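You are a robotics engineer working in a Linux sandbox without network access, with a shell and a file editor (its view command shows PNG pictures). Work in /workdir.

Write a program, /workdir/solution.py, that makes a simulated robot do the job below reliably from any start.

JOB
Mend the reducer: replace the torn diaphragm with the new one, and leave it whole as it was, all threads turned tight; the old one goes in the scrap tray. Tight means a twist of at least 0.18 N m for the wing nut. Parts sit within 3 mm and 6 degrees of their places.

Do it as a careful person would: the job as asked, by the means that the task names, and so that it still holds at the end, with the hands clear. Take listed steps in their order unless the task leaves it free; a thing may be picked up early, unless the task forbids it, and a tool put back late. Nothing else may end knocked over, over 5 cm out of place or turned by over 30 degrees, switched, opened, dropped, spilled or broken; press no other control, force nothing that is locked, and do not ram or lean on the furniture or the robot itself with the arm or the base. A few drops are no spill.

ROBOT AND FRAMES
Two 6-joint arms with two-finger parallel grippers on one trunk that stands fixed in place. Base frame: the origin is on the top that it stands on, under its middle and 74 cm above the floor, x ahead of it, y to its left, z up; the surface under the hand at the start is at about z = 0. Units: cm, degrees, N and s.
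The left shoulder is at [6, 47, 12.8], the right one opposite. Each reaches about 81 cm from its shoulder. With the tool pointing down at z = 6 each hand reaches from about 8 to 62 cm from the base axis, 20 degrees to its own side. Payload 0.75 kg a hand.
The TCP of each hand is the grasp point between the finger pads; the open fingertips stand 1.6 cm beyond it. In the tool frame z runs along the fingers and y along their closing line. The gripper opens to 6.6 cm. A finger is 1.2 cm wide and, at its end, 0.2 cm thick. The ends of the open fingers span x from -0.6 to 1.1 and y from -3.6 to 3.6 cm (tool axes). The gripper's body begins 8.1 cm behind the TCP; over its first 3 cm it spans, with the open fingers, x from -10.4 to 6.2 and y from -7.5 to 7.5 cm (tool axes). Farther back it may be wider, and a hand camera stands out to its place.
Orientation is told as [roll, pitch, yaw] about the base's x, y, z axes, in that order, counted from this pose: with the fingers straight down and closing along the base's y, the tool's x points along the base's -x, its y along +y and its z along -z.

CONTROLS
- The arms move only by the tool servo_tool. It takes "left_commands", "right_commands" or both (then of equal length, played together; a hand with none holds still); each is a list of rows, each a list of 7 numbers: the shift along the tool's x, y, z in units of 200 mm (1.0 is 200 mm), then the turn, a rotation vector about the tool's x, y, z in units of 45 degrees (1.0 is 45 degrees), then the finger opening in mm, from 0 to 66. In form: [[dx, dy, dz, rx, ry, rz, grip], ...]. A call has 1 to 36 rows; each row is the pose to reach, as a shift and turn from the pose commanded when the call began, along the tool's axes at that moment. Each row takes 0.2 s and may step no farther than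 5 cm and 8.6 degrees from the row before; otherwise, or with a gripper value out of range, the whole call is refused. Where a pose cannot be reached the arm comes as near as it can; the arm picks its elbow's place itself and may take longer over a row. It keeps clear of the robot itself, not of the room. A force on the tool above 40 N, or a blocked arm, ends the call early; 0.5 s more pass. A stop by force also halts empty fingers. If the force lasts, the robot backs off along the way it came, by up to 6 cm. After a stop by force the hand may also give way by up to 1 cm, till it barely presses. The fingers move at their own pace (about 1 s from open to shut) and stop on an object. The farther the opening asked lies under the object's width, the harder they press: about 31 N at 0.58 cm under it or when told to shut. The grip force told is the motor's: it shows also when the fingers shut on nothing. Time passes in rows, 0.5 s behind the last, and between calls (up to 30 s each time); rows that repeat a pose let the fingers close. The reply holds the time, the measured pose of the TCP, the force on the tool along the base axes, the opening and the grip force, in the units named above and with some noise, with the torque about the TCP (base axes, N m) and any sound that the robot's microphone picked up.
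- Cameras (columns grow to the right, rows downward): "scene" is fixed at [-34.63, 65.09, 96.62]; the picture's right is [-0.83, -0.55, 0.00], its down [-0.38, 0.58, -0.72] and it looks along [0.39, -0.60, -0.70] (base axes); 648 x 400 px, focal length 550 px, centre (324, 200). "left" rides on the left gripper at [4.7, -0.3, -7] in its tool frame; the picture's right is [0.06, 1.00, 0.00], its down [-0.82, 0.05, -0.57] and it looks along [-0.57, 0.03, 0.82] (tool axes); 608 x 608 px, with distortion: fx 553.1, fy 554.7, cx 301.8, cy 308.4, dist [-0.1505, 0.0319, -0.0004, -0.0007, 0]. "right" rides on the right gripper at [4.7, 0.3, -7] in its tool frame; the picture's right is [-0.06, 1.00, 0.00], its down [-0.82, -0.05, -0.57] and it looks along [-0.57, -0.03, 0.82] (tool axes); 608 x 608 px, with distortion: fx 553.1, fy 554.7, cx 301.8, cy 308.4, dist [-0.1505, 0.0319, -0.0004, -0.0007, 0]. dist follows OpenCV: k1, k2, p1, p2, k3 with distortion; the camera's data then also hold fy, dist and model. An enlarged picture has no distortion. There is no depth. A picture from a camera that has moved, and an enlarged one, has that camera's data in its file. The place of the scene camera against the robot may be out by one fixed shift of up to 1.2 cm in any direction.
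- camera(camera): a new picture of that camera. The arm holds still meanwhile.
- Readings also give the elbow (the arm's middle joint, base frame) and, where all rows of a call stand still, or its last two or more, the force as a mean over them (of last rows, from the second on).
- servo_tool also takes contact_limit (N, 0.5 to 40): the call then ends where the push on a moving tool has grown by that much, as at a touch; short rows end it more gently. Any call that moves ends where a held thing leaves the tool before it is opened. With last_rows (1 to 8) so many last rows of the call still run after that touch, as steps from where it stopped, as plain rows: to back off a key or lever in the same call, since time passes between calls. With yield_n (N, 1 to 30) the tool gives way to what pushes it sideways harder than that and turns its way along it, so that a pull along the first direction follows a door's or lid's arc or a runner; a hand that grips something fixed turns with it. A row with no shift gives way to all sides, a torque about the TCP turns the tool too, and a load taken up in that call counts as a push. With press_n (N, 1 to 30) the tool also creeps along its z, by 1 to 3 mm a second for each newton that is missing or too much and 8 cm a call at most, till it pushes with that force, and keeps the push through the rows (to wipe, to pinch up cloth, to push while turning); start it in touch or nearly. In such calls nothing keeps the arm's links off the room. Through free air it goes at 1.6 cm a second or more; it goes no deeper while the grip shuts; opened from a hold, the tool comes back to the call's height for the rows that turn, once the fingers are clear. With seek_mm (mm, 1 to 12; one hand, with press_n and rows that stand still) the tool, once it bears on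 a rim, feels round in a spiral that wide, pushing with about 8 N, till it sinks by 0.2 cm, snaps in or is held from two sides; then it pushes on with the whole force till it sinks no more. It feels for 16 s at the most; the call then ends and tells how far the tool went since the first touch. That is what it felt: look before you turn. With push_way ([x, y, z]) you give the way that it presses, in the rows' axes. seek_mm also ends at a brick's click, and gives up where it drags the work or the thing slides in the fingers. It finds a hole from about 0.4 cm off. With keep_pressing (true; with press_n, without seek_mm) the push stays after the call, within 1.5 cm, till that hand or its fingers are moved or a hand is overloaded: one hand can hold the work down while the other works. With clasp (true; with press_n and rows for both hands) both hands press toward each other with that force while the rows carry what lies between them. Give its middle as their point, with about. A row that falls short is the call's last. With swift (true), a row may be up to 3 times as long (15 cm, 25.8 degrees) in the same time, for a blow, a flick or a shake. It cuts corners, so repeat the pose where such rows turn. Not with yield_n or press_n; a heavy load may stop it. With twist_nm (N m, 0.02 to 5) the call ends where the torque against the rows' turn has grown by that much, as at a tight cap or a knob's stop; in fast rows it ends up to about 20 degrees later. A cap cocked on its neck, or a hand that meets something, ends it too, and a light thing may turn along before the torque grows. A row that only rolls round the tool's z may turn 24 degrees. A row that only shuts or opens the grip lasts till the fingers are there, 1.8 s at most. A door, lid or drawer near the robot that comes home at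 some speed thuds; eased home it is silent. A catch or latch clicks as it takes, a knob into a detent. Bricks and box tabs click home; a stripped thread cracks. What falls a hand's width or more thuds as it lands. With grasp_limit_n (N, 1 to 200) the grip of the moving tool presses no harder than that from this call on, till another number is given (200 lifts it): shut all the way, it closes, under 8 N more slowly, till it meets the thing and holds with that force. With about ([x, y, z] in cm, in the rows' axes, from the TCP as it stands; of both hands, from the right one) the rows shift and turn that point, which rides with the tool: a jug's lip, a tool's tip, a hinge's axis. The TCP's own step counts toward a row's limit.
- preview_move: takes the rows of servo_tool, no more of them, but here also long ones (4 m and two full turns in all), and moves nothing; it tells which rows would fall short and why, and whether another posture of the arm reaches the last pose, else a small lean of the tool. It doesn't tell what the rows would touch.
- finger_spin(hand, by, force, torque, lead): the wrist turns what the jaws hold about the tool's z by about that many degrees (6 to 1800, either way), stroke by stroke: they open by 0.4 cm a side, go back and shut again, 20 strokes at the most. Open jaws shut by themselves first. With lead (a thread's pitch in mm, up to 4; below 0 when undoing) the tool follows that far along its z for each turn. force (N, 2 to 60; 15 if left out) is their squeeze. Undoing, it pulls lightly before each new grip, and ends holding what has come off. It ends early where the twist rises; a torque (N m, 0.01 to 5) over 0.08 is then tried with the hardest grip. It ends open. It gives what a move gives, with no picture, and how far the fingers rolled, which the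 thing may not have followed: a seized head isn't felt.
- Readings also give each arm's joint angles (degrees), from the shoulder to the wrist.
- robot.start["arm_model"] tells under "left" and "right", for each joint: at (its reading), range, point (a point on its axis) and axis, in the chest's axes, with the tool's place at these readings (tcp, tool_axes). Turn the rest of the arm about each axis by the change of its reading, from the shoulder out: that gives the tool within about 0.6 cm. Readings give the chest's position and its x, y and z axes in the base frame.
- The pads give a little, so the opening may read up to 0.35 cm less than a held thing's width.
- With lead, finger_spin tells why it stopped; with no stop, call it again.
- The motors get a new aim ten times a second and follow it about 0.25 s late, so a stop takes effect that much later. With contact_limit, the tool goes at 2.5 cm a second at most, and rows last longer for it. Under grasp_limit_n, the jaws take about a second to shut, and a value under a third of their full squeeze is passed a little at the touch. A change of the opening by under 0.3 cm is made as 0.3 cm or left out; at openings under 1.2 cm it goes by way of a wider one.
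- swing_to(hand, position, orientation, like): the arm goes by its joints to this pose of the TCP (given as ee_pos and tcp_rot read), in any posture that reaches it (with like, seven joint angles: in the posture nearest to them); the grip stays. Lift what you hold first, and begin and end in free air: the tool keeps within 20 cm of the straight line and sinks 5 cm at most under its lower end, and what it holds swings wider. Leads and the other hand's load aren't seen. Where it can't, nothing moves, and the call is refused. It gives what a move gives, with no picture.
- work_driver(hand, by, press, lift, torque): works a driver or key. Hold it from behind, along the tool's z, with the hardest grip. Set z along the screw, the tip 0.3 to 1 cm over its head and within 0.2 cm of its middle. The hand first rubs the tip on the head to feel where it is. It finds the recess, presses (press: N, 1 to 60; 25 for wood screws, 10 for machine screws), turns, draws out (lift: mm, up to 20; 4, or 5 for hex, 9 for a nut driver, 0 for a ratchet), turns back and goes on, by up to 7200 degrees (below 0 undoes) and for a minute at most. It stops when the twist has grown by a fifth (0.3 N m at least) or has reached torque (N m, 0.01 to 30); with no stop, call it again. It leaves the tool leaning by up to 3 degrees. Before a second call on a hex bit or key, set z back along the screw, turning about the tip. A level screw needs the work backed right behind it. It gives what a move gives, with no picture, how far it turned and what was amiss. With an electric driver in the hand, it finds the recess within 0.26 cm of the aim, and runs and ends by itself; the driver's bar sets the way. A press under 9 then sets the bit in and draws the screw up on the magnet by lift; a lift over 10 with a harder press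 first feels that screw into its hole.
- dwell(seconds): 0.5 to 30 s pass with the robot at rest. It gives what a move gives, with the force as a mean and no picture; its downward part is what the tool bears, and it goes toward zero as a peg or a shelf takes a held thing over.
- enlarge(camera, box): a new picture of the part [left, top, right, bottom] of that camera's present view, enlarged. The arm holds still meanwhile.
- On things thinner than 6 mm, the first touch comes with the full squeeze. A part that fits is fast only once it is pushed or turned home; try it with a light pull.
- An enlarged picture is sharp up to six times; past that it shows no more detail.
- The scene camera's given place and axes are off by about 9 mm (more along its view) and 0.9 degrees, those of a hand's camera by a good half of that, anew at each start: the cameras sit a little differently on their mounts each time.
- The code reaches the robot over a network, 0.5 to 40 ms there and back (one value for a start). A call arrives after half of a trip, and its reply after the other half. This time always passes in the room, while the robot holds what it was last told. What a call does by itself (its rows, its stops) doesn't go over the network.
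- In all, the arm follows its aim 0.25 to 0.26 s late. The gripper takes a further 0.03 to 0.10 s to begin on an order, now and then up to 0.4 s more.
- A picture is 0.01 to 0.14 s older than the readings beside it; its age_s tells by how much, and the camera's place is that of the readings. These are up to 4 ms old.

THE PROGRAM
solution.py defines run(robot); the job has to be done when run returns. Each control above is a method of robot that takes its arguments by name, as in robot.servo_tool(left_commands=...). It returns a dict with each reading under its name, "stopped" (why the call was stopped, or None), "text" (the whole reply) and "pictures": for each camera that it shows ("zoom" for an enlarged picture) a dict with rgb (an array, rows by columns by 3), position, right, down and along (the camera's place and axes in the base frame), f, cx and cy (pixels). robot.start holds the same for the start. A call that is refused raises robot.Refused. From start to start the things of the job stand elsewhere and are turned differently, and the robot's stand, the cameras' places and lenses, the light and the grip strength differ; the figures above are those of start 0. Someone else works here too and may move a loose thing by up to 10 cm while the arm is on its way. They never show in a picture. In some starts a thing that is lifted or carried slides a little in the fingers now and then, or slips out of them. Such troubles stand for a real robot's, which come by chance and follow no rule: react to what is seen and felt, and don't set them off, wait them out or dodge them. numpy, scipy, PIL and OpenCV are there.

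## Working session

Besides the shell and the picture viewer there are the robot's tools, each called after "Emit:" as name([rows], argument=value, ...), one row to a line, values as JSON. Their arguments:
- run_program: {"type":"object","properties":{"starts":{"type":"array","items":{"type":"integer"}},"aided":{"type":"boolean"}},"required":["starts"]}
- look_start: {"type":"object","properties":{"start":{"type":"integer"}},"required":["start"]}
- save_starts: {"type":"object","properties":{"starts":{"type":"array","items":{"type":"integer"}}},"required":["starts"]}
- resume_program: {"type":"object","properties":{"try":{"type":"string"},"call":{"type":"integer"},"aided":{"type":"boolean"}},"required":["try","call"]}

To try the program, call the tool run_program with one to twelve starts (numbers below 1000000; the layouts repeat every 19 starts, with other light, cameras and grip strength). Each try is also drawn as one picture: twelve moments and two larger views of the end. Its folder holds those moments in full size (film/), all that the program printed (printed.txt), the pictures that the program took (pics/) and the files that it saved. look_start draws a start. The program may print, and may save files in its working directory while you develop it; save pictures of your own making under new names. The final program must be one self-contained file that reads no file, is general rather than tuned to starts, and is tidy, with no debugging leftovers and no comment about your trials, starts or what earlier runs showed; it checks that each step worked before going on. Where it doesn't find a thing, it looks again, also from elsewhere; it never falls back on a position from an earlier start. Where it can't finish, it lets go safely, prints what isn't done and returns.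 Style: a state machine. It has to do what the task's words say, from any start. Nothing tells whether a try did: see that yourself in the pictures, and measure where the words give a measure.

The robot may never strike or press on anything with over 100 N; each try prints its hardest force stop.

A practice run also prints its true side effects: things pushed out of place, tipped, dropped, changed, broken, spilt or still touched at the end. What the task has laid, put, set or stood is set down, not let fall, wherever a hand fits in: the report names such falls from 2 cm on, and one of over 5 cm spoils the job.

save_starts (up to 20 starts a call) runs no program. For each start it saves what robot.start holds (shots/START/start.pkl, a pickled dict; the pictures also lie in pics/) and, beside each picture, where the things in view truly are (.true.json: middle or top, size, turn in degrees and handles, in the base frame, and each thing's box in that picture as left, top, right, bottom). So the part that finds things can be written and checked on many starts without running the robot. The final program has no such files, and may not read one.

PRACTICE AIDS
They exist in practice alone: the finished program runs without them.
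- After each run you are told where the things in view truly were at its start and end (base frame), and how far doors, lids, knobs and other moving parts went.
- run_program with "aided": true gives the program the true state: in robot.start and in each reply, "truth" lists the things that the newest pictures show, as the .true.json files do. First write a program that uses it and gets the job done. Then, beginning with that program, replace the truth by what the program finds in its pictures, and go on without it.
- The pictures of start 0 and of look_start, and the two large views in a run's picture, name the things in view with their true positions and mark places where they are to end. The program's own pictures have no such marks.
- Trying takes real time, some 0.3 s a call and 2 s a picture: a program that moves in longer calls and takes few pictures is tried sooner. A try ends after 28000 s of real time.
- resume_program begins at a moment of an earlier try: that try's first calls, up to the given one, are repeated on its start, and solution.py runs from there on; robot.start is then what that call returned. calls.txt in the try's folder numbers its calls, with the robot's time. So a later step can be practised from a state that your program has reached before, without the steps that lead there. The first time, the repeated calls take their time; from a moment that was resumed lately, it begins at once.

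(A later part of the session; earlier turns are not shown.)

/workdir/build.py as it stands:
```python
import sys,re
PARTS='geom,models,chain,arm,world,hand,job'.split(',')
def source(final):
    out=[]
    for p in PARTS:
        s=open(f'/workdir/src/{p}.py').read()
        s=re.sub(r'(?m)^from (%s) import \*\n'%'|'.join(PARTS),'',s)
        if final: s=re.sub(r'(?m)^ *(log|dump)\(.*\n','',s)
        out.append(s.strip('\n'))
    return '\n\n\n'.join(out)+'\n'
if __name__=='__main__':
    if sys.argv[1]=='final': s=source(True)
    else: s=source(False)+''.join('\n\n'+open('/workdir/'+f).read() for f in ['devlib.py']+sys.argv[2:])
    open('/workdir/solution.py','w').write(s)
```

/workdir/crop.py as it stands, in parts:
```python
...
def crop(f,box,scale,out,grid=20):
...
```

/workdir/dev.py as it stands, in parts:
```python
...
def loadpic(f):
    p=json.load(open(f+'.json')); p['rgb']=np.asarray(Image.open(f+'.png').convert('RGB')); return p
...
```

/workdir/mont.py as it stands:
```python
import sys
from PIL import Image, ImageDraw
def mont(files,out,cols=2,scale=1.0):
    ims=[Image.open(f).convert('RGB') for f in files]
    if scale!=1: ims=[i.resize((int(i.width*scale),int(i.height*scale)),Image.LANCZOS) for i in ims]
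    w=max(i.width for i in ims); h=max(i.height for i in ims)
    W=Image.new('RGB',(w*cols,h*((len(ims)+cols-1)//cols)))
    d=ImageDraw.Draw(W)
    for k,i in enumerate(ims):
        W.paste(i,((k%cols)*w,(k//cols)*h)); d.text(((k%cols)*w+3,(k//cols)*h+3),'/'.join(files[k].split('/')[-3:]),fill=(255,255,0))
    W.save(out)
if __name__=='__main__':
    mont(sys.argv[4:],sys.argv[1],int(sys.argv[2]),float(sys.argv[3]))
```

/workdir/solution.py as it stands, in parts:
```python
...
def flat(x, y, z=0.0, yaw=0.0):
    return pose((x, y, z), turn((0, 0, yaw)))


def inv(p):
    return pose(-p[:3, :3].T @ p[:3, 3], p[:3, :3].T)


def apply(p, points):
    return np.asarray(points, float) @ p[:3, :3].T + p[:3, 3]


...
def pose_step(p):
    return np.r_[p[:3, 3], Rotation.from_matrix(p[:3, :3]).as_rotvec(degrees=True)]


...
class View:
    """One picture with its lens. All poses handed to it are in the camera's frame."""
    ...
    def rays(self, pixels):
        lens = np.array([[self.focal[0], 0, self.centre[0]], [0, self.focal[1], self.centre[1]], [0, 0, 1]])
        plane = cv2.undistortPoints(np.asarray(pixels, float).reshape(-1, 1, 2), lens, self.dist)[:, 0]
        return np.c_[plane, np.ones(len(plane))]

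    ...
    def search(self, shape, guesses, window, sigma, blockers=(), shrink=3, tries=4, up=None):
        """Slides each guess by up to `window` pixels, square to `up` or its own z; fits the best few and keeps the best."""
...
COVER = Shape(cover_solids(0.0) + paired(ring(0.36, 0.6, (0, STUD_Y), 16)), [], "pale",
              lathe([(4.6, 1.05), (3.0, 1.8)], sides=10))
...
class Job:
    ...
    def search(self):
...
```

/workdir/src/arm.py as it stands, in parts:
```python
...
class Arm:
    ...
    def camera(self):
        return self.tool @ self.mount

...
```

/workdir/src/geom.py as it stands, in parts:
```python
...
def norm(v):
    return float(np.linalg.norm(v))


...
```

View /workdir/runs/050_start297/film.png

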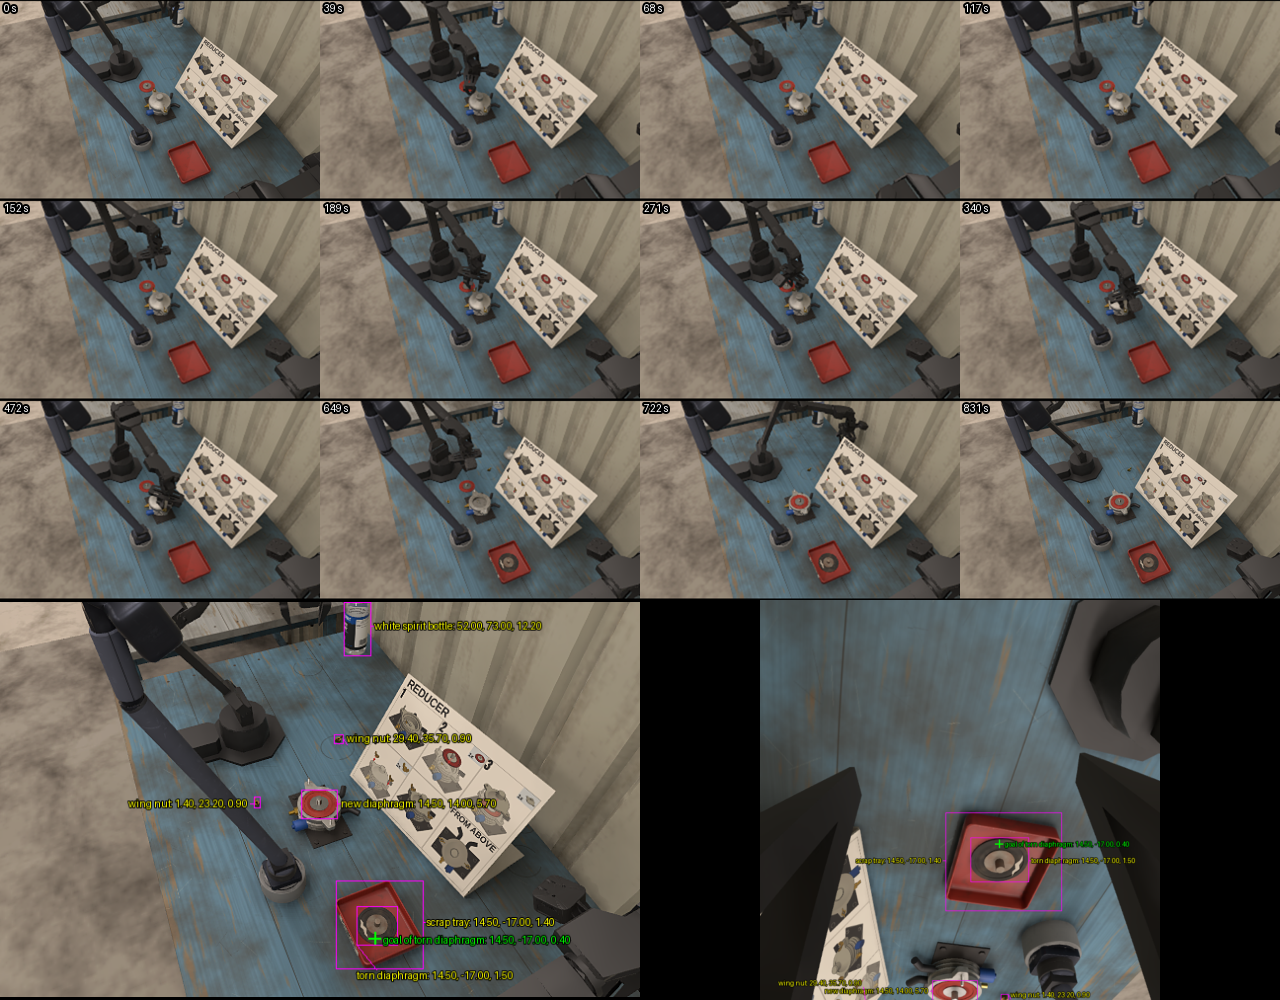

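```bash
cd /workdir && ls runs/050_start297/pics | grep png | tail -32 | tr '\n' ' '; python3 - <<'EOF'
import json,glob,numpy as np
np.set_printoptions(suppress=True,precision=2)
for f in sorted(glob.glob('runs/050_start297/pics/*.json'))[-26:]:
    p=json.load(open(f)); print(f[-16:],np.array(p['position']),np.array(p['along']))
EOF
tail -75 runs/050_start297/calls.txt | tr '\n' ';'
```

```text
314_left.png 324_right.png 326_right.png 328_right.png 343_right.png 346_right.png 356_right.png 358_right.png 362_left.png 364_left.png 375_left.png 379_left.png 381_left.png 383_left.png 394_left.png 398_left.png 410_left.png 416_left.png 419_left.png 421_left.png 427_left.png 430_left.png 438_left.png 441_left.png 448_left.png 451_left.png 459_left.png 462_left.png 469_left.png 472_left.png 480_left.png 483_left.png s/356_right.json [  9.69 -28.25  25.05] [ 0.15  0.59 -0.8 ]
s/358_right.json [ 10.88 -25.18  18.99] [ 0.16  0.58 -0.8 ]
cs/362_left.json [16.93 38.56 19.04] [-0.16 -0.49 -0.86]
cs/364_left.json [15.5  34.38 13.32] [-0.08 -0.51 -0.86]
cs/375_left.json [15.42 34.47 11.42] [-0.08 -0.52 -0.85]
cs/379_left.json [15.37 38.45 18.81] [-0.06 -0.5  -0.86]
cs/381_left.json [15.35 38.92 18.8 ] [-0.06 -0.51 -0.86]
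cs/383_left.json [15.35 34.35 13.37] [-0.08 -0.51 -0.86]
cs/394_left.json [15.3  34.39 11.3 ] [-0.08 -0.51 -0.85]
cs/398_left.json [14.5  18.78 16.47] [ 0.14 -0.52 -0.84]
cs/410_left.json [14.46 19.   14.37] [ 0.12 -0.53 -0.84]
cs/416_left.json [12.93 22.7  23.28] [ 0.15 -0.52 -0.84]
cs/419_left.json [44.48 52.12 22.13] [ 0.06 -0.5  -0.86]
cs/421_left.json [43.04 43.15 15.37] [ 0.52 -0.09 -0.85]
cs/427_left.json [ 6.75 15.73 22.45] [ 0.6  -0.08 -0.79]
cs/430_left.json [36.67 43.76 22.13] [ 0.52 -0.07 -0.85]
cs/438_left.json [ 6.74 15.41 22.6 ] [ 0.6  -0.07 -0.8 ]
cs/441_left.json [42.32 39.36 22.08] [ 0.53 -0.06 -0.85]
cs/448_left.json [ 6.54 15.73 22.44] [ 0.6  -0.08 -0.8 ]
cs/451_left.json [42.42 39.44 22.11] [ 0.53 -0.07 -0.85]
cs/459_left.json [ 6.66 15.65 22.48] [ 0.6  -0.08 -0.79]
cs/462_left.json [42.38 39.24 22.07] [ 0.53 -0.06 -0.85]
cs/469_left.json [ 6.65 15.4  22.57] [ 0.6  -0.07 -0.8 ]
cs/472_left.json [42.62 39.25 22.06] [ 0.52 -0.06 -0.85]
cs/480_left.json [ 6.73 15.81 22.6 ] [ 0.6  -0.07 -0.8 ]
cs/483_left.json [42.56 39.43 22.05] [ 0.52 -0.06 -0.85]
363 679.4 s servo_tool;364 680.3 s servo_tool;365 683.2 s servo_tool;366 683.2 s camera;367 684.7 s servo_tool;368 686.0 s servo_tool;369 687.7 s servo_tool;370 689.1 s servo_tool;371 689.1 s camera;372 692.7 s servo_tool;373 695.4 s servo_tool;374 695.4 s camera;375 700.5 s servo_tool;376 700.5 s camera;377 701.9 s servo_tool;378 703.2 s servo_tool;379 705.0 s servo_tool;380 707.7 s servo_tool;381 711.0 s servo_tool;382 711.0 s camera;383 714.3 s servo_tool;384 717.0 s servo_tool;385 717.0 s camera;386 720.7 s servo_tool;387 722.0 s servo_tool;388 723.5 s servo_tool;389 725.2 s servo_tool;390 728.2 s servo_tool;391 731.9 s servo_tool;392 732.0 s camera;393 735.6 s servo_tool;394 738.6 s servo_tool;395 738.6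 s camera;396 741.8 s servo_tool;397 743.1 s servo_tool;398 744.4 s servo_tool;399 746.1 s servo_tool;400 749.1 s servo_tool;401 752.8 s servo_tool;402 752.8 s camera;403 756.8 s servo_tool;404 759.5 s servo_tool;405 759.5 s camera;406 762.9 s servo_tool;407 764.2 s servo_tool;408 765.5 s servo_tool;409 767.3 s servo_tool;410 770.2 s servo_tool;411 774.0 s servo_tool;412 774.0 s camera;413 777.9 s servo_tool;414 780.6 s servo_tool;415 780.6 s camera;416 784.0 s servo_tool;417 785.3 s servo_tool;418 786.7 s servo_tool;419 788.4 s servo_tool;420 791.3 s servo_tool;421 795.1 s servo_tool;422 795.1 s camera;423 798.7 s servo_tool;424 801.6 s servo_tool;425 801.6 s camera;426 805.0 s servo_tool;427 806.3 s servo_tool;428 807.6 s servo_tool;429 809.3 s servo_tool;430 812.3 s servo_tool;431 816.0 s servo_tool;432 816.0 s camera;433 819.9 s servo_tool;434 822.8 s servo_tool;435 822.8 s camera;436 826.3 s servo_tool;437 831.3 s servo_tool;
```

```bash
cd /workdir && P=runs/050_start297/pics; python3 mont.py tmp/m.png 3 0.7 $P/419_left.png $P/421_left.png $P/430_left.png $P/441_left.png $P/483_left.png $(ls $P/*scene.png | head -2 | tail -1)
```

```text
(no output)
```

View /workdir/tmp/m.png

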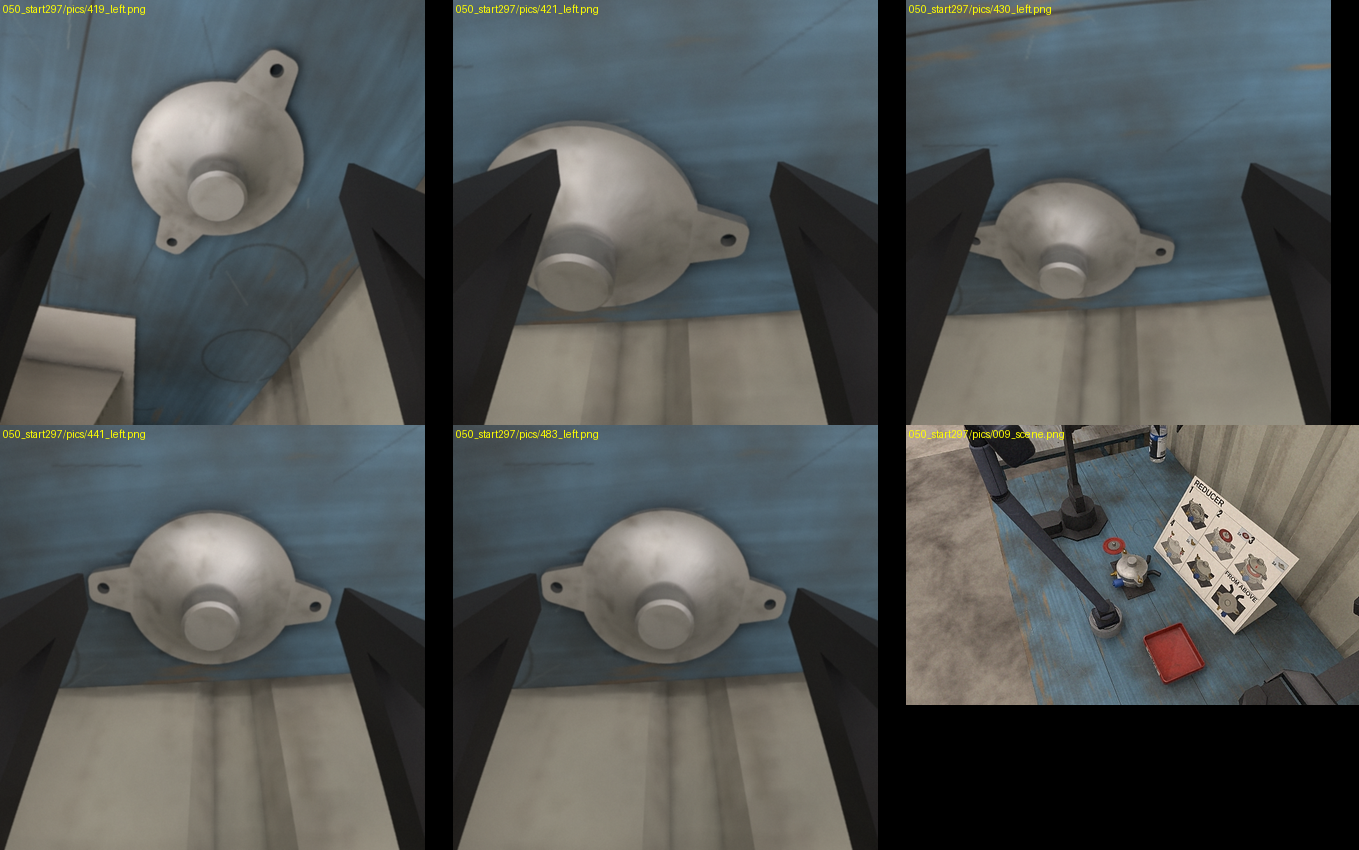

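```bash
cd /workdir && cp solution.py old/final_050.py && python3 build.py dev && cat > t32.py <<'EOF'
from t26 import *
import json
v=View(loadpic('runs/050_start297/pics/441_left'))
col=v.smooth
pts=[]
for u in range(180,430,20):
    b=(col[330:420,u,2]-col[330:420,u,0]); k=np.argmax(b<0); pts.append((u,330+k))
r=v.rays(pts)@v.told[:3,:3].T; P=v.told[:3,3]+r*(-v.told[2,3]/r[:,2:])
print(P[:,:2].T)
fit=v.search(COVER,[inv(v.told)@flat(53,38,0,y) for y in range(-20,20,4)],120,[2,2,2,4,4,10],[],2,8)
print(fit.merit,pose_step(v.told@fit.at))
back=inv(fit.at); r=v.rays(pts)@back[:3,:3].T; P=back[:3,3]+r*(-back[2,3]/r[:,2:])
print(apply(flat(53.1,38,0,-10),P)[:,:2].T)
EOF
python3 t32.py
```

```text
[[58.2 58.3 58.3 57.5 56.8 57.  57.3 57.5 57.8 60.1 60.3 60.5 60.7]
 [31.2 32.2 33.3 34.5 35.7 36.6 37.6 38.5 39.5 40.1 41.1 42.1 43.2]]
0.6807972734683574 [ 52.6  38.6   0.1   4.3   2.6 -17.5]
[[60.3 60.1 59.9 58.8 57.9 57.9 58.  58.1 58.2 60.4 60.4 60.4 60.4]
 [31.1 32.2 33.3 34.5 35.6 36.6 37.6 38.5 39.5 40.4 41.5 42.5 43.5]]
```

Emit:
run_program(starts=[291,294,296,298])

```text
start 291: the program ran to its end; ended at 1221 s after 674 calls; force stops 0; side effects: none; picture: runs/051_start291/film.png
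truly, at the start (base frame, cm): new diaphragm middle [15.1, 29.3, 1.1], turned -70.0 degrees; reducer cover middle [14.5, 9.0, 7.1], turned -90.0 degrees; wing nut middle [14.5, 15.6, 6.5], turned -90.0 degrees; wing nut middle [14.5, 2.4, 6.5], turned -90.0 degrees; scrap top [14.5, -22.0, 0.4], turned -90.0 degrees; leaflet middle [35.1, 20.7, 13.3], turned -90.0 degrees; white spirit bottle middle [52.0, 68.0, 12.2], turned -100.0 degrees; scrap tray middle [14.5, -22.0, 1.4], turned -90.0 degrees
truly, at the end (base frame, cm): reducer cover middle [14.5, 8.9, 7.1], turned -90.0 degrees; wing nut middle [14.5, 15.6, 6.5], turned -63.0 degrees; wing nut middle [14.5, 2.4, 6.5], turned -148.0 degrees; torn diaphragm middle [14.5, -21.7, 1.5], turned -131.0 degrees; scrap top [14.5, -21.9, 0.4], turned -90.0 degrees; leaflet middle [35.1, 20.7, 13.3], turned -90.0 degrees; white spirit bottle middle [52.0, 68.0, 12.2], turned -100.0 degrees; scrap tray middle [14.5, -21.9, 1.4], turned -90.0 degrees
The reducer is mended.

start 294: the program ran to its end; ended at 1324 s after 760 calls; force stops 0; side effects: none; picture: runs/051_start294/film.png
truly, at the start (base frame, cm): new diaphragm middle [7.3, 22.7, 1.1], turned 133.0 degrees; reducer cover middle [19.5, 4.0, 7.1], turned -90.0 degrees; wing nut middle [19.5, 10.6, 6.5], turned -90.0 degrees; wing nut middle [19.5, -2.6, 6.5], turned -90.0 degrees; scrap top [19.5, -27.0, 0.4], turned -90.0 degrees; leaflet middle [38.3, -5.7, 13.3], turned -91.0 degrees; scrap tray middle [19.5, -27.0, 1.4], turned -90.0 degrees
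truly, at the end (base frame, cm): reducer cover middle [19.4, 4.1, 7.1], turned -90.0 degrees; wing nut middle [19.5, 10.6, 6.5], turned -59.0 degrees; wing nut middle [19.5, -2.6, 6.5], turned -42.0 degrees; torn diaphragm middle [19.5, -27.0, 1.5], turned -139.0 degrees; scrap top [19.5, -27.0, 0.4], turned -90.0 degrees; scrap tray middle [19.5, -27.0, 1.4], turned -90.0 degrees
Trouble in the step 'put the cover back': the cover slipped out of the fingers
The reducer is mended.

start 296: the program ran to its end; ended at 1262 s after 683 calls; force stops 0; side effects: none; picture: runs/051_start296/film.png
truly, at the start (base frame, cm): new diaphragm middle [24.8, 20.5, 1.1], turned 86.0 degrees; reducer cover middle [14.5, 4.0, 7.1], turned -90.0 degrees; wing nut middle [14.5, 10.6, 6.5], turned -90.0 degrees; wing nut middle [14.5, -2.6, 6.5], turned -90.0 degrees; scrap top [14.5, -27.0, 0.4], turned -90.0 degrees; leaflet middle [46.7, 5.8, 13.3], turned -84.0 degrees; scrap tray middle [14.5, -27.0, 1.4], turned -90.0 degrees
truly, at the end (base frame, cm): reducer cover middle [14.6, 4.0, 7.1], turned -90.0 degrees; wing nut middle [14.5, 10.6, 6.5], turned -58.0 degrees; wing nut middle [14.5, -2.6, 6.5], turned -140.0 degrees; torn diaphragm middle [14.5, -26.8, 1.5], turned -118.0 degrees; scrap top [14.5, -27.0, 0.4], turned -90.0 degrees; scrap tray middle [14.5, -27.0, 1.4], turned -90.0 degrees
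Trouble in the step 'put the cover back': the cover is no longer where it was
The reducer is mended.

start 298: the program ran to its end; ended at 1213 s after 675 calls; force stops 0; side effects: none; picture: runs/051_start298/film.png
truly, at the start (base frame, cm): new diaphragm middle [27.4, 20.2, 1.1], turned -111.0 degrees; reducer cover middle [14.5, 14.0, 7.1], turned -90.0 degrees; wing nut middle [14.5, 20.6, 6.5], turned -90.0 degrees; wing nut middle [14.5, 7.4, 6.5], turned -90.0 degrees; scrap top [14.5, -17.0, 0.4], turned -90.0 degrees; leaflet middle [46.0, 5.6, 13.3], turned -94.0 degrees; scrap tray middle [14.5, -17.0, 1.4], turned -90.0 degrees
truly, at the end (base frame, cm): reducer cover middle [14.5, 13.9, 7.1], turned -90.0 degrees; wing nut middle [14.5, 20.6, 6.5], turned 4.0 degrees; wing nut middle [14.5, 7.4, 6.5], turned -73.0 degrees; torn diaphragm middle [14.3, -16.8, 1.5], turned -112.0 degrees; scrap top [14.5, -16.9, 0.4], turned -90.0 degrees; scrap tray middle [14.5, -16.9, 1.4], turned -90.0 degrees
The reducer is mended.
```

```bash
cd /workdir && python3 - <<'EOF'
import re
def seq(run):
    L=[l.split() for l in open(f'runs/{run}/calls.txt')]; t=[0]+[float(l[1]) for l in L]
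    return ['%s:%s%.1f'%(l[0],'C' if l[3]=='camera' else '',t[k+1]-t[k]) for k,l in enumerate(L)]
s=seq('050_start291'); print(' '.join(s[425:690]))
EOF
grep -E "=====" runs/051_start291/log.txt | tr '\n' ' '
```

```text
426:C0.0 427:1.5 428:0.9 429:1.0 430:0.9 431:0.9 432:1.0 433:0.9 434:1.0 435:0.9 436:0.9 437:3.4 438:C0.0 439:1.5 440:1.4 441:1.7 442:0.9 443:C0.1 444:1.5 445:0.9 446:0.9 447:1.0 448:0.9 449:1.0 450:0.9 451:1.4 452:1.5 453:4.2 454:1.5 455:2.7 456:1.6 457:4.1 458:1.6 459:2.7 460:1.5 461:5.0 462:1.9 463:2.7 464:1.4 465:4.9 466:1.6 467:2.7 468:1.6 469:4.5 470:1.6 471:2.7 472:1.5 473:5.0 474:1.5 475:2.7 476:1.0 477:0.9 478:1.4 479:1.3 480:4.3 481:1.5 482:2.8 483:1.6 484:5.0 485:1.5 486:2.8 487:1.5 488:4.3 489:1.3 490:2.7 491:1.6 492:4.9 493:1.6 494:2.7 495:1.5 496:4.2 497:1.3 498:2.7 499:1.4 500:7.1 501:1.6 502:2.7 503:1.5 504:3.4 505:1.4 506:1.3 507:1.7 508:C0.1 509:1.5 510:2.4 511:1.3 512:C0.0 513:3.2 514:C0.1 515:1.2 516:0.9 517:0.9 518:1.0 519:0.9 520:1.0 521:0.9 522:1.3 523:1.6 524:1.5 525:C0.1 526:2.2 527:5.0 528:1.1 529:C0.1 530:1.3 531:1.0 532:0.9 533:0.9 534:1.0 535:0.9 536:0.9 537:3.4 538:C0.0 539:1.5 540:1.3 541:1.8 542:1.1 543:C0.1 544:1.4 545:1.0 546:0.9 547:0.9 548:1.0 549:0.9 550:1.3 551:1.6 552:4.1 553:1.6 554:2.7 555:1.5 556:4.2 557:1.5 558:2.7 559:1.6 560:4.1 561:1.6 562:2.7 563:0.9 564:1.0 565:1.3 566:1.5 567:4.2 568:1.7 569:2.8 570:1.5 571:4.2 572:1.5 573:2.7 574:1.6 575:4.1 576:1.6 577:2.7 578:1.5 579:4.2 580:1.5 581:2.7 582:1.0 583:0.9 584:1.4 585:1.5 586:4.2 587:1.5 588:0.9 589:1.4 590:2.7 591:1.6 592:4.1 593:1.5 594:2.8 595:1.5 596:4.7 597:1.5 598:2.7 599:1.6 600:4.1 601:1.5 602:2.8 603:1.5 604:7.2 605:1.5 606:2.7 607:1.0 608:1.3 609:1.6 610:6.8 611:1.4 612:1.3 613:1.4 614:1.4 615:1.3 616:1.7 617:1.0 618:1.7 619:1.2 620:C0.0 621:1.8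 622:3.5 623:1.2 624:C0.0 625:1.6 626:1.0 627:0.9 628:1.0 629:0.9 630:0.9 631:1.4 632:1.3 633:2.3 634:1.4 635:1.3 636:1.8 637:C0.0 638:1.5 639:2.0 640:1.1 641:C0.1 642:1.6 643:1.0 644:0.9 645:0.9 646:1.0 647:0.9 648:1.0 649:1.3 650:1.3 651:1.0 652:0.9 653:1.0 654:0.9 655:0.9 656:1.0 657:0.9 658:1.0 659:0.9 660:0.9 661:1.0 662:0.9 663:1.4 664:1.3 665:1.7 666:1.0 667:2.1 668:1.2 669:C0.0 670:1.5 671:0.9 672:0.9 673:1.0 674:0.9 675:1.0 676:0.9 677:1.3 678:1.4 679:0.9 680:1.0 681:0.9 682:0.9 683:1.0 684:0.9 685:1.0 686:0.9 687:0.9 688:1.0 689:0.9 690:1.0
[0 c0] ===== CLEAR_VIEW [0 c4] ===== SURVEY [16 c47] ===== SEARCH [20 c61] ===== UNDO_NUTS [28 c257] ===== LIFT_COVER [32 c285] ===== SCRAP_TORN [39 c321] ===== SEAT_NEW [47 c360] ===== REFIT_COVER [55 c395] ===== START_NUTS [63 c437] ===== RUN_NUTS [67 c500] ===== START_NUTS [73 c533] ===== RUN_NUTS [77 c605] ===== START_NUTS [77 c605] ===== TIGHTEN_NUTS [81 c665] ===== CHECK_SCRAP [83 c672] ===== FINISH 
```

```bash
cd /workdir && cat t17.py; python3 - <<'EOF'
import pickle,glob,numpy as np
for run in sorted(glob.glob('runs/049*')+glob.glob('runs/051*')):
    C,_=pickle.load(open(run+'/calls.pkl','rb')); out=[]
    for n,k,r,st in C:
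        side='left' if 'left_commands' in k else 'right'
        f=np.array(r[side+'_contact_force'])
        if np.linalg.norm(f)>17: out.append('%d %s %s'%(n,'/'.join(st[1:4]),f.round()))
    print(run[5:],out)
EOF
```

```text
from dev import *
from arm import *
np.set_printoptions(suppress=True,precision=2,linewidth=220)
d=f'runs/{sys.argv[1]}'
C,start=pickle.load(open(d+'/calls.pkl','rb')); M=[]
f=open(d+'/meta.pkl','rb')
try:
    while True: M.append(pickle.load(f))
except EOFError: pass
class R: pass
r=R(); r.start=start; arms={s:Arm(r,s) for s in('left','right')}
lo,hi=int(sys.argv[2]),int(sys.argv[3]); prev={}
for n,k,rep,st in C:
    side='left' if 'left_commands' in k else 'right'; a=arms[side]; a.note(rep)
    if lo<=n<=hi:
        m=[m for m in M if m['side']==side and m['call']>hi]; m=m[0] if m else [m for m in M if m['side']==side][-1]
        a.errors=m['errors']; t=a.tool
        print(n,[f for f in st if f not in('send','play')][0][:8].ljust(8),t[:3,3],'tilt %.1f'%tilt_of(t@pose(axes=DOWN)),'dq',(a.q-prev[side])[:5],'F',a.force,a.gap,'S' if rep['stopped'] else '')
    prev[side]=a.q
049_start275 ['34 play/move/go [ -1. -13. -13.]', '44 play/move/go [ -3. -17.  -6.]', '45 play/move/go [ -3. -18.  -6.]', '266 play/trim/descend [ 1. -1. 18.]']
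049_start276 []
049_start277 ['285 play/trim/descend [-0. -2. 18.]', '315 play/trim/descend [-2. -3. 20.]']
049_start278 ['284 play/trim/descend [ 4. 22.  2.]', '285 play/trim/descend [ 2. 22.  2.]', '287 play/trim/descend [ 3. 19.  1.]', '288 play/trim/descend [ 1. 20.  0.]']
049_start279 ['149 play/trim/descend [ 2.  1. 18.]']
049_start280 ['276 play/trim/descend [ 1. -0. 18.]', '333 play/trim/descend [-1. -2. 19.]']
049_start281 ['283 play/trim/descend [ 8. 19.  1.]', '292 play/move/go [ -8. -17.  -5.]', '300 play/trim/descend [-3. -2. 17.]']
049_start282 ['34 play/move/go [ -2. -13. -14.]', '42 play/move/go [ -5. -17.  -6.]', '320 play/trim/descend [-0. -1. 18.]']
049_start283 ['36 play/move/go [ -2. -15. -13.]', '44 play/move/go [ -4. -16.  -5.]', '46 play/move/go [  0. -16.  -6.]', '272 play/settle/lower [ 3. 17.  2.]', '301 play/move/go [ 3. 17.  0.]', '319 play/trim/descend [ 1. -1. 23.]', '385 play/move/go [ -1. -18.  -5.]', '386 play/move/go [ 2. 19.  2.]']
049_start284 ['35 play/move/go [ -4. -15.  -7.]', '39 play/move/go [ 4. 20.  3.]', '43 play/move/go [ 0. 18.  4.]', '45 play/move/go [ -5. -16.  -5.]', '257 play/trim/descend [-2.  4. 18.]']
049_start285 ['42 play/move/go [ -5. -16.  -5.]']
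049_start286 ['33 play/move/go [ -1. -13. -12.]', '159 play/trim/descend [ 0. -0. 18.]', '313 play/trim/descend [-2. -3. 20.]']
051_start291 ['34 play/move/go [ -3. -15.  -7.]', '44 play/move/go [ 2. 18.  3.]', '254 play/trim/descend [ 2.  4. 19.]', '290 play/move/go [ -4. -18.  -5.]', '314 play/trim/descend [-4. -5. 16.]']
051_start294 ['329 play/trim/descend [-2. -2. 19.]']
051_start296 ['283 play/trim/descend [ 1.  2. 18.]', '314 play/trim/descend [-2. -5. 21.]']
051_start298 ['286 play/trim/descend [-2.  1. 18.]', '421 press/fit_on/start_nuts [ 0.  2. 18.]']
```

```bash
cd /workdir && cat > solution.py <<'EOF'
def run(robot):
    print(robot.start.get("text", "")[:900])
    robot.camera(camera="left")
    robot.enlarge(camera="scene", box=[200, 120, 448, 300])
EOF
```

```text
(no output)
```

Emit:
resume_program(try="050_start291", call=610)

```text
start 291: the program ran to its end; ended at 1144 s after 2 calls; force stops 0; side effects: gr nut1 is still touched; picture: runs/052_start291/film.png
truly, at the start (base frame, cm): new diaphragm middle [15.1, 29.3, 1.1], turned -70.0 degrees; reducer cover middle [14.5, 9.0, 7.1], turned -90.0 degrees; wing nut middle [14.5, 15.6, 6.5], turned -90.0 degrees; wing nut middle [14.5, 2.4, 6.5], turned -90.0 degrees; scrap top [14.5, -22.0, 0.4], turned -90.0 degrees; leaflet middle [35.1, 20.7, 13.3], turned -90.0 degrees; white spirit bottle middle [52.0, 68.0, 12.2], turned -100.0 degrees; scrap tray middle [14.5, -22.0, 1.4], turned -90.0 degrees
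truly, at the end (base frame, cm): reducer cover middle [14.6, 8.9, 7.1], turned -90.0 degrees; wing nut middle [14.5, 15.6, 6.5], turned -2.0 degrees; wing nut middle [14.5, 2.4, 6.5], turned -142.0 degrees; torn diaphragm middle [14.5, -21.6, 1.5], turned -132.0 degrees; scrap top [14.5, -21.8, 0.4], turned -90.0 degrees; scrap tray middle [14.5, -21.8, 1.4], turned -90.0 degrees; leaflet middle [35.1, 20.7, 13.3], turned -90.0 degrees
time: 1143.8
left_ee_pos: [13.67, 1.49, 8.32]
left_tcp_rot: [2.3, -0.3, -98.6]
left_contact_force: [0.3, -2.7, -2.0]
left_wrist_torque: [0.3, 0.12, -0.15]
left_finger_gap: 1.54
left_finger_force: 0.4
left_joint angles: [81.3, 23.5, 0.0, 85.3, -2.3, 70.3, -16.5]
left_elbow: [8.59, 29.8, 37.9]
right_ee_pos: [25.66, -48.05, 30.66]
right_tcp_rot: [3.5, 1.8, 104.1]
right_contact_force: [0.6, 0.1, -0.2]
right_wrist_torque: [-0.03, 0.01, 0.01]
right_finger_gap: 6.56
right_finger_force: 0.1
right_joint angles: [-0.4, -26.7, 0.0, 100.6, -2.8, 109.0, -105.3]
right_elbow: [-2.12, -46.88, 42.29]
left joints allow a turn about the tool's z of: [160.0, -190.0]
chest position: [-0.01, 0.01, 12.78]
chest axes: [[1.0, 0.0, 0.0], [0.0, 1.0, 0.0], [0.0, 0.0, 1.0]]
stopped in row 23 (left hand): the torque grew by the amount asked; the commanded pose is now the measured one
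```

Emit:
resume_program(try="050_start291", call=612)

```text
start 291: the program ran to its end; ended at 1147 s after 2 calls; force stops 0; side effects: gr nut1 is still touched; picture: runs/053_start291/film.png
truly, at the start (base frame, cm): new diaphragm middle [15.1, 29.3, 1.1], turned -70.0 degrees; reducer cover middle [14.5, 9.0, 7.1], turned -90.0 degrees; wing nut middle [14.5, 15.6, 6.5], turned -90.0 degrees; wing nut middle [14.5, 2.4, 6.5], turned -90.0 degrees; scrap top [14.5, -22.0, 0.4], turned -90.0 degrees; leaflet middle [35.1, 20.7, 13.3], turned -90.0 degrees; white spirit bottle middle [52.0, 68.0, 12.2], turned -100.0 degrees; scrap tray middle [14.5, -22.0, 1.4], turned -90.0 degrees
truly, at the end (base frame, cm): reducer cover middle [14.6, 8.9, 7.1], turned -90.0 degrees; wing nut middle [14.5, 15.6, 6.5], turned -2.0 degrees; wing nut middle [14.5, 2.4, 6.5], turned -142.0 degrees; torn diaphragm middle [14.5, -21.6, 1.5], turned -132.0 degrees; scrap top [14.5, -21.8, 0.4], turned -90.0 degrees; scrap tray middle [14.5, -21.8, 1.4], turned -90.0 degrees; leaflet middle [35.1, 20.7, 13.3], turned -90.0 degrees
time: 1146.5
left_ee_pos: [13.22, 1.52, 8.3]
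left_tcp_rot: [1.7, -0.2, -98.6]
left_contact_force: [-4.2, -4.7, 13.4]
left_mean force: [-4.21, -2.01, 11.47]
left_wrist_torque: [0.4, -0.06, 0.07]
left_finger_gap: 2.56
left_finger_force: 0.0
left_joint angles: [81.6, 23.5, 0.0, 85.3, -1.6, 70.6, -16.4]
left_elbow: [8.5, 29.79, 37.9]
right_ee_pos: [25.65, -48.03, 30.65]
right_tcp_rot: [3.5, 1.8, 104.1]
right_contact_force: [-0.7, 0.4, 0.3]
right_mean force: [-0.23, -0.2, 0.23]
right_wrist_torque: [-0.03, 0.02, -0.02]
right_finger_gap: 6.56
right_finger_force: 0.0
right_joint angles: [-0.4, -26.7, 0.0, 100.6, -2.8, 109.0, -105.3]
right_elbow: [-2.11, -46.91, 42.31]
left joints allow a turn about the tool's z of: [150.0, -190.0]
chest position: [-0.01, 0.01, 12.78]
chest axes: [[1.0, 0.0, 0.0001], [0.0, 1.0, 0.0], [-0.0001, 0.0, 1.0]]
```

Emit:
resume_program(try="050_start291", call=613)

```text
start 291: the program ran to its end; ended at 1148 s after 2 calls; force stops 1, the hardest at 51 N; side effects: gr nut1 is still touched; picture: runs/054_start291/film.png
truly, at the start (base frame, cm): new diaphragm middle [15.1, 29.3, 1.1], turned -70.0 degrees; reducer cover middle [14.5, 9.0, 7.1], turned -90.0 degrees; wing nut middle [14.5, 15.6, 6.5], turned -90.0 degrees; wing nut middle [14.5, 2.4, 6.5], turned -90.0 degrees; scrap top [14.5, -22.0, 0.4], turned -90.0 degrees; leaflet middle [35.1, 20.7, 13.3], turned -90.0 degrees; white spirit bottle middle [52.0, 68.0, 12.2], turned -100.0 degrees; scrap tray middle [14.5, -22.0, 1.4], turned -90.0 degrees
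truly, at the end (base frame, cm): reducer cover middle [14.6, 8.9, 7.1], turned -90.0 degrees; wing nut middle [14.5, 15.6, 6.5], turned -2.0 degrees; wing nut middle [14.5, 2.4, 6.5], turned -142.0 degrees; torn diaphragm middle [14.5, -21.6, 1.5], turned -132.0 degrees; scrap top [14.5, -21.8, 0.4], turned -90.0 degrees; scrap tray middle [14.5, -21.8, 1.4], turned -90.0 degrees; leaflet middle [35.1, 20.7, 13.3], turned -90.0 degrees
time: 1147.9
left_ee_pos: [13.21, 1.55, 8.39]
left_tcp_rot: [1.2, 1.0, -99.4]
left_contact_force: [0.7, -7.1, 8.6]
left_wrist_torque: [0.46, 0.01, -0.01]
left_finger_gap: 2.62
left_finger_force: 0.0
left_joint angles: [81.6, 24.2, 0.0, 84.0, -1.5, 72.4, -17.3]
left_elbow: [8.59, 29.5, 37.7]
right_ee_pos: [25.67, -48.04, 30.66]
right_tcp_rot: [3.5, 1.8, 104.1]
right_contact_force: [0.6, 0.1, -0.2]
right_wrist_torque: [-0.03, 0.01, 0.01]
right_finger_gap: 6.56
right_finger_force: 0.1
right_joint angles: [-0.4, -26.7, 0.0, 100.6, -2.8, 109.0, -105.3]
right_elbow: [-2.12, -46.88, 42.29]
left joints allow a turn about the tool's z of: [150.0, -190.0]
chest position: [-0.01, 0.01, 12.78]
chest axes: [[1.0, 0.0, 0.0], [0.0, 1.0, 0.0], [0.0, 0.0, 1.0]]
stops so far: 1, the hardest at 51 N
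stopped in row 5 (left hand): the force on the tool passed its limit at 51 N (the readings are from after th
```

```bash
cd /workdir && python3 build.py final && ls runs/052_start291/pics runs/053_start291/pics runs/054_start291/pics | tail -30 | tr '\n' ' '; python3 - <<'EOF'
from PIL import Image
import glob
W=Image.new('RGB',(1500,500))
for k,r in enumerate(('052','053','054')):
    f=sorted(glob.glob(f'/workdir/runs/{r}_start291/pics/*left.png'))[-1]
    W.paste(Image.open(f).convert('RGB').crop((150,80,450,380)).resize((500,500),Image.BICUBIC),(500*k,0))
W.save('/workdir/tmp/m.png')
EOF
```

```text
runs/052_start291/pics: 667_left.json 667_left.png 668_zoom.json 668_zoom.png  runs/053_start291/pics: 670_left.json 670_left.png 671_zoom.json 671_zoom.png  runs/054_start291/pics: 671_left.json 671_left.png 672_zoom.json 672_zoom.png 
```

View /workdir/tmp/m.png

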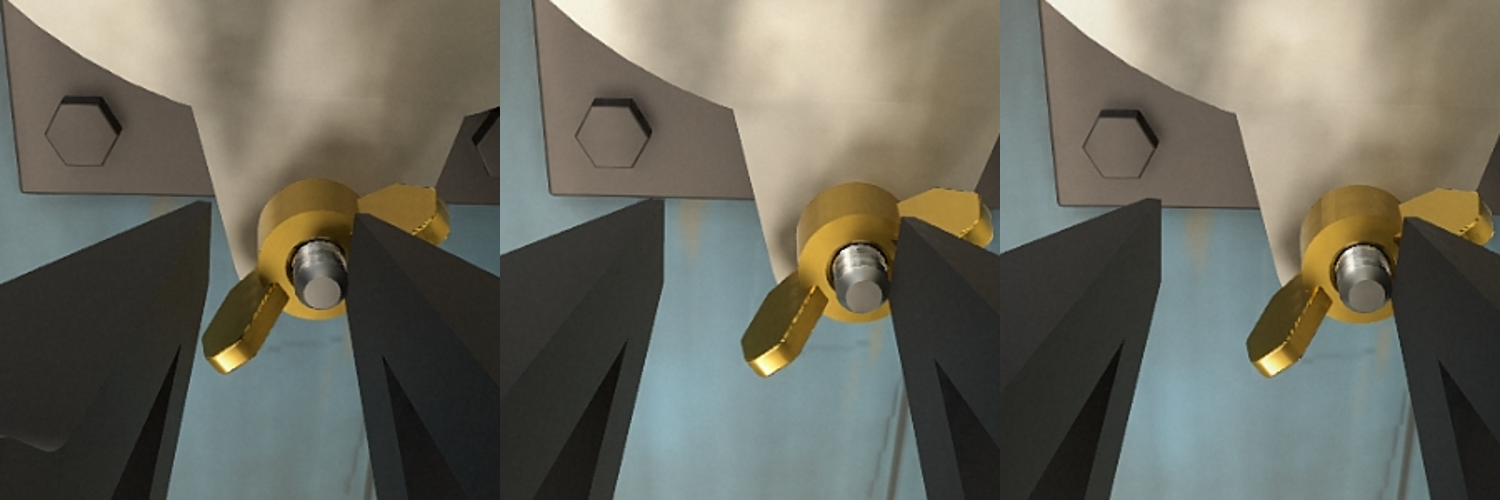

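```bash
cd /workdir && python3 - <<'EOF'
def seq(run):
    L=[l.split() for l in open(f'runs/{run}/calls.txt')]; t=[0]+[float(l[1]) for l in L]
    return [('%s:C'%l[0] if l[3]=='camera' else ('%s:'%l[0] if t[k+1]-t[k]>3 else '')+'%.1f'%(t[k+1]-t[k])) for k,l in enumerate(L)]
for s,a,b in((294,410,650),(296,410,655),(298,400,520)):
    print(s,' '.join(seq(f'050_start{s}')[a:b]))
EOF
```

```text
294 1.5 412:C 2.1 414:3.5 1.0 416:C 1.3 0.9 1.0 0.9 0.9 0.9 1.0 0.9 425:3.3 426:C 1.5 1.3 1.8 0.9 431:C 1.5 0.9 1.0 0.9 0.9 1.0 0.9 1.3 1.9 441:5.4 1.5 2.7 2.0 445:4.9 1.6 2.7 1.5 449:4.5 1.6 2.7 1.3 453:4.5 1.5 2.8 1.5 457:5.3 1.9 2.9 1.5 461:4.5 1.6 2.7 1.3 465:4.5 1.5 2.8 1.3 469:4.5 1.5 2.8 1.5 473:4.5 1.5 2.7 1.6 477:4.5 1.5 2.8 1.5 481:4.5 1.5 2.8 1.6 485:7.9 1.5 2.7 1.6 2.5 1.3 1.4 1.7 493:C 1.4 495:5.2 496:3.9 497:5.1 1.6 499:C 2.2 1.0 502:C 1.2 0.9 0.9 0.9 0.9 1.0 1.3 1.5 1.5 512:C 2.0 514:4.0 0.9 516:C 1.3 0.9 1.0 0.9 0.9 0.9 1.0 0.9 0.9 0.9 0.9 528:3.4 529:C 1.5 1.3 1.7 0.9 534:C 1.3 1.0 0.9 0.9 0.9 1.0 1.3 1.9 543:4.1 1.6 2.7 1.7 547:4.5 1.5 2.8 1.5 551:4.2 1.5 2.8 1.5 555:4.5 2.0 2.7 1.3 559:4.1 1.5 2.9 1.3 563:4.5 1.5 2.8 0.9 1.3 1.5 569:4.2 1.5 2.7 1.5 573:4.6 1.4 2.7 1.5 577:4.6 1.8 2.7 0.9 1.4 1.5 583:4.1 1.6 2.7 0.9 0.9 1.0 1.3 1.5 591:4.1 1.6 2.8 1.5 595:8.3 1.6 2.7 1.3 599:4.1 1.3 1.4 1.7 603:C 1.5 1.8 1.1 607:C 1.6 0.9 0.9 0.9 1.0 0.9 1.3 1.3 1.0 0.9 0.9 0.9 0.9 1.0 0.9 0.9 0.9 1.0 0.9 1.3 1.4 1.7 1.1 631:5.2 632:3.1 633:5.2 634:3.5 635:C 1.5 0.9 0.9 1.0 0.9 0.9 1.0 1.3 1.5 0.9 1.0 0.9 0.9 0.9 1.0
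296 1.0 0.9 0.9 0.9 1.0 416:3.3 417:C 1.5 1.3 1.7 0.9 422:C 1.4 1.0 0.9 0.9 0.9 1.0 1.3 1.5 431:6.1 1.6 2.9 1.5 435:5.3 1.6 2.7 1.5 439:4.5 1.6 2.7 1.5 443:4.1 1.6 2.9 1.5 447:4.5 1.6 2.7 1.5 451:4.1 1.5 3.0 1.5 455:5.3 1.5 2.8 1.5 459:4.1 1.5 2.8 1.5 463:4.1 1.5 2.7 1.0 1.3 1.5 469:4.1 1.6 2.7 1.5 473:4.9 1.6 2.7 0.9 0.9 0.9 1.4 1.5 481:8.5 1.5 2.8 1.5 485:3.3 1.3 1.3 1.7 489:C 1.6 491:5.1 492:3.1 493:5.2 494:C 2.8 496:C 1.2 0.9 1.0 0.9 0.9 0.9 0.9 1.4 1.5 1.5 507:C 2.1 2.7 0.9 511:C 1.2 1.0 0.9 0.9 0.9 0.9 1.0 519:3.3 520:C 1.4 1.4 1.7 0.9 525:C 1.5 0.9 0.9 0.9 1.0 0.9 0.9 1.3 1.5 535:4.2 1.5 2.7 1.0 1.0 0.9 0.9 1.3 1.6 544:4.1 1.5 2.7 1.0 0.9 0.9 1.3 1.7 552:4.2 1.1 0.9 0.9 1.4 1.3 2.8 1.0 1.3 1.3 562:4.1 1.5 2.8 0.9 0.9 0.9 1.0 0.9 1.3 1.5 572:5.1 1.5 2.7 1.5 576:5.4 1.5 2.7 1.5 580:4.9 1.6 2.7 1.5 584:5.0 1.5 2.8 1.3 588:4.9 1.6 2.7 1.5 592:4.5 1.6 2.8 1.5 596:4.9 1.6 2.7 1.7 600:8.3 1.5 2.8 1.5 604:4.6 1.3 1.3 1.8 608:C 2.4 610:C 1.5 1.1 0.9 0.9 0.9 1.0 0.9 1.3 1.4 0.9 0.9 0.9 0.9 1.0 0.9 0.9 0.9 1.0 0.9 0.9 0.9 1.4 1.3 1.7 635:5.2 636:5.1 637:5.2 2.7 1.2 640:C 1.7 0.9 1.0 0.9 0.9 0.9 1.3 1.4 0.9 0.9 0.9 0.9 1.0 0.9 0.9
298 401:C 2.0 403:4.0 0.9 405:C 1.4 0.9 1.0 0.9 0.9 0.9 1.0 0.9 0.9 1.3 1.0 417:C 1.3 1.0 0.9 0.9 1.0 0.9 0.9 0.9 1.0 427:3.3 428:C 1.5 1.3 1.7 1.2 433:C 1.5 0.9 0.9 0.9 0.9 1.0 0.9 1.3 2.0 443:5.7 1.5 2.7 2.5 447:5.0 1.5 2.8 1.7 451:4.5 1.3 3.0 1.5 455:4.9 1.5 2.7 1.6 459:5.3 1.5 2.7 1.6 463:4.9 1.5 2.7 1.6 467:4.5 1.3 2.7 1.6 471:4.5 1.5 2.7 1.6 475:4.5 1.3 2.7 1.6 479:4.9 1.3 2.7 1.5 483:4.7 1.5 2.7 1.5 487:9.2 1.5 2.7 1.5 2.7 1.3 1.4 1.7 495:C 1.4 2.2 1.3 499:C 2.6 501:C 1.2 1.1 0.9 1.0 0.9 0.9 1.3 1.6 1.5 511:C 2.3 513:4.7 1.3 515:C 1.4 0.9 0.9 0.9 0.9
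```

```bash
cd /workdir && cat > tmp/probe.py <<'EOF'
def run(robot):
    print([l for l in robot.start.get("text", "").split("\n") if any(k in l for k in ("ee_pos", "tcp_rot", "contact_force", "torque", "gap", "stop"))])
    robot.camera(camera="left")
    robot.camera(camera="right")
EOF
cp tmp/probe.py solution.py; python3 - <<'EOF'
def seq(run):
    L=[l.split() for l in open(f'/workdir/runs/{run}/calls.txt')]; t=[0]+[float(l[1]) for l in L]
    return [('%s:C'%l[0] if l[3]=='camera' else ('%s:'%l[0] if t[k+1]-t[k]>3 else '')+'%.1f'%(t[k+1]-t[k])) for k,l in enumerate(L)]
print(' '.join(seq('050_start298')[520:620]))
EOF
```

```text
1.0 0.9 0.9 0.9 1.0 0.9 527:3.3 528:C 1.5 1.3 1.7 0.9 533:C 1.5 0.9 0.9 0.9 0.9 1.0 1.3 1.7 542:4.9 2.0 2.7 2.2 546:4.6 1.9 2.7 1.5 550:5.0 1.5 2.7 1.5 554:4.2 1.7 2.8 1.6 558:4.5 1.9 2.8 1.3 562:4.6 2.0 2.7 1.3 566:4.5 1.6 2.7 1.3 570:4.1 1.5 2.8 1.5 2.9 1.4 1.3 1.7 578:C 1.5 580:C 1.6 0.9 1.0 0.9 0.9 1.0 0.9 1.3 1.3 0.8 1.5 592:3.1 1.5 2.8 0.9 0.9 1.3 1.6 599:4.1 1.5 2.7 1.6 603:4.1 1.3 2.7 1.6 2.9 1.3 1.5 0.8 0.9 1.3 1.5 614:4.1 1.6 2.7 1.5 2.9 1.4 1.5
```

Emit:
resume_program(try="050_start296", call=553)

```text
start 296: the program ran to its end; ended at 1028 s after 2 calls; force stops 1, the hardest at 47 N; side effects: none; picture: runs/055_start296/film.png
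truly, at the start (base frame, cm): new diaphragm middle [24.8, 20.5, 1.1], turned 86.0 degrees; reducer cover middle [14.5, 4.0, 7.1], turned -90.0 degrees; wing nut middle [14.5, 10.6, 6.5], turned -90.0 degrees; wing nut middle [14.5, -2.6, 6.5], turned -90.0 degrees; scrap top [14.5, -27.0, 0.4], turned -90.0 degrees; leaflet middle [46.7, 5.8, 13.3], turned -84.0 degrees; scrap tray middle [14.5, -27.0, 1.4], turned -90.0 degrees
truly, at the end (base frame, cm): reducer cover middle [14.5, 4.1, 7.1], turned -89.0 degrees; wing nut middle [14.5, 10.6, 6.5], turned -31.0 degrees; wing nut middle [14.5, -2.6, 6.9], turned 129.0 degrees; torn diaphragm middle [14.4, -26.8, 1.5], turned -136.0 degrees; scrap top [14.5, -27.0, 0.4], turned -90.0 degrees; scrap tray middle [14.5, -27.0, 1.4], turned -90.0 degrees; leaflet middle [46.7, 5.8, 13.3], turned -84.0 degrees
['left_ee_pos: [25.3, 45.41, 31.29]', 'left_tcp_rot: [0.2, -5.0, -107.8]', 'left_contact_force: [0.0, -0.3, 0.2]', 'left_wrist_torque: [0.02, 0.0, 0.01]', 'left_finger_gap: 6.59', 'right_ee_pos: [14.35, -2.63, 7.66]', 'right_tcp_rot: [-0.2, 0.2, -87.7]', 'right_contact_force: [1.5, 4.2, -1.8]', 'right_wrist_torque: [0.22, 0.03, 0.0]', 'right_finger_gap: 2.2', 'stops so far: 1, the hardest at 47 N']
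```

```bash
cd /workdir && python3 build.py final
```

```text
(no output)
```

```bash
cd /workdir && wc -l solution.py && python3 - <<'EOF'
from PIL import Image
import glob
f=sorted(glob.glob('/workdir/runs/055_start296/pics/*right.png'))[-1]
Image.open(f).convert('RGB').crop((130,60,490,420)).resize((720,720),Image.BICUBIC).save('/workdir/tmp/m.png')
EOF
```

```text
1741 solution.py
```

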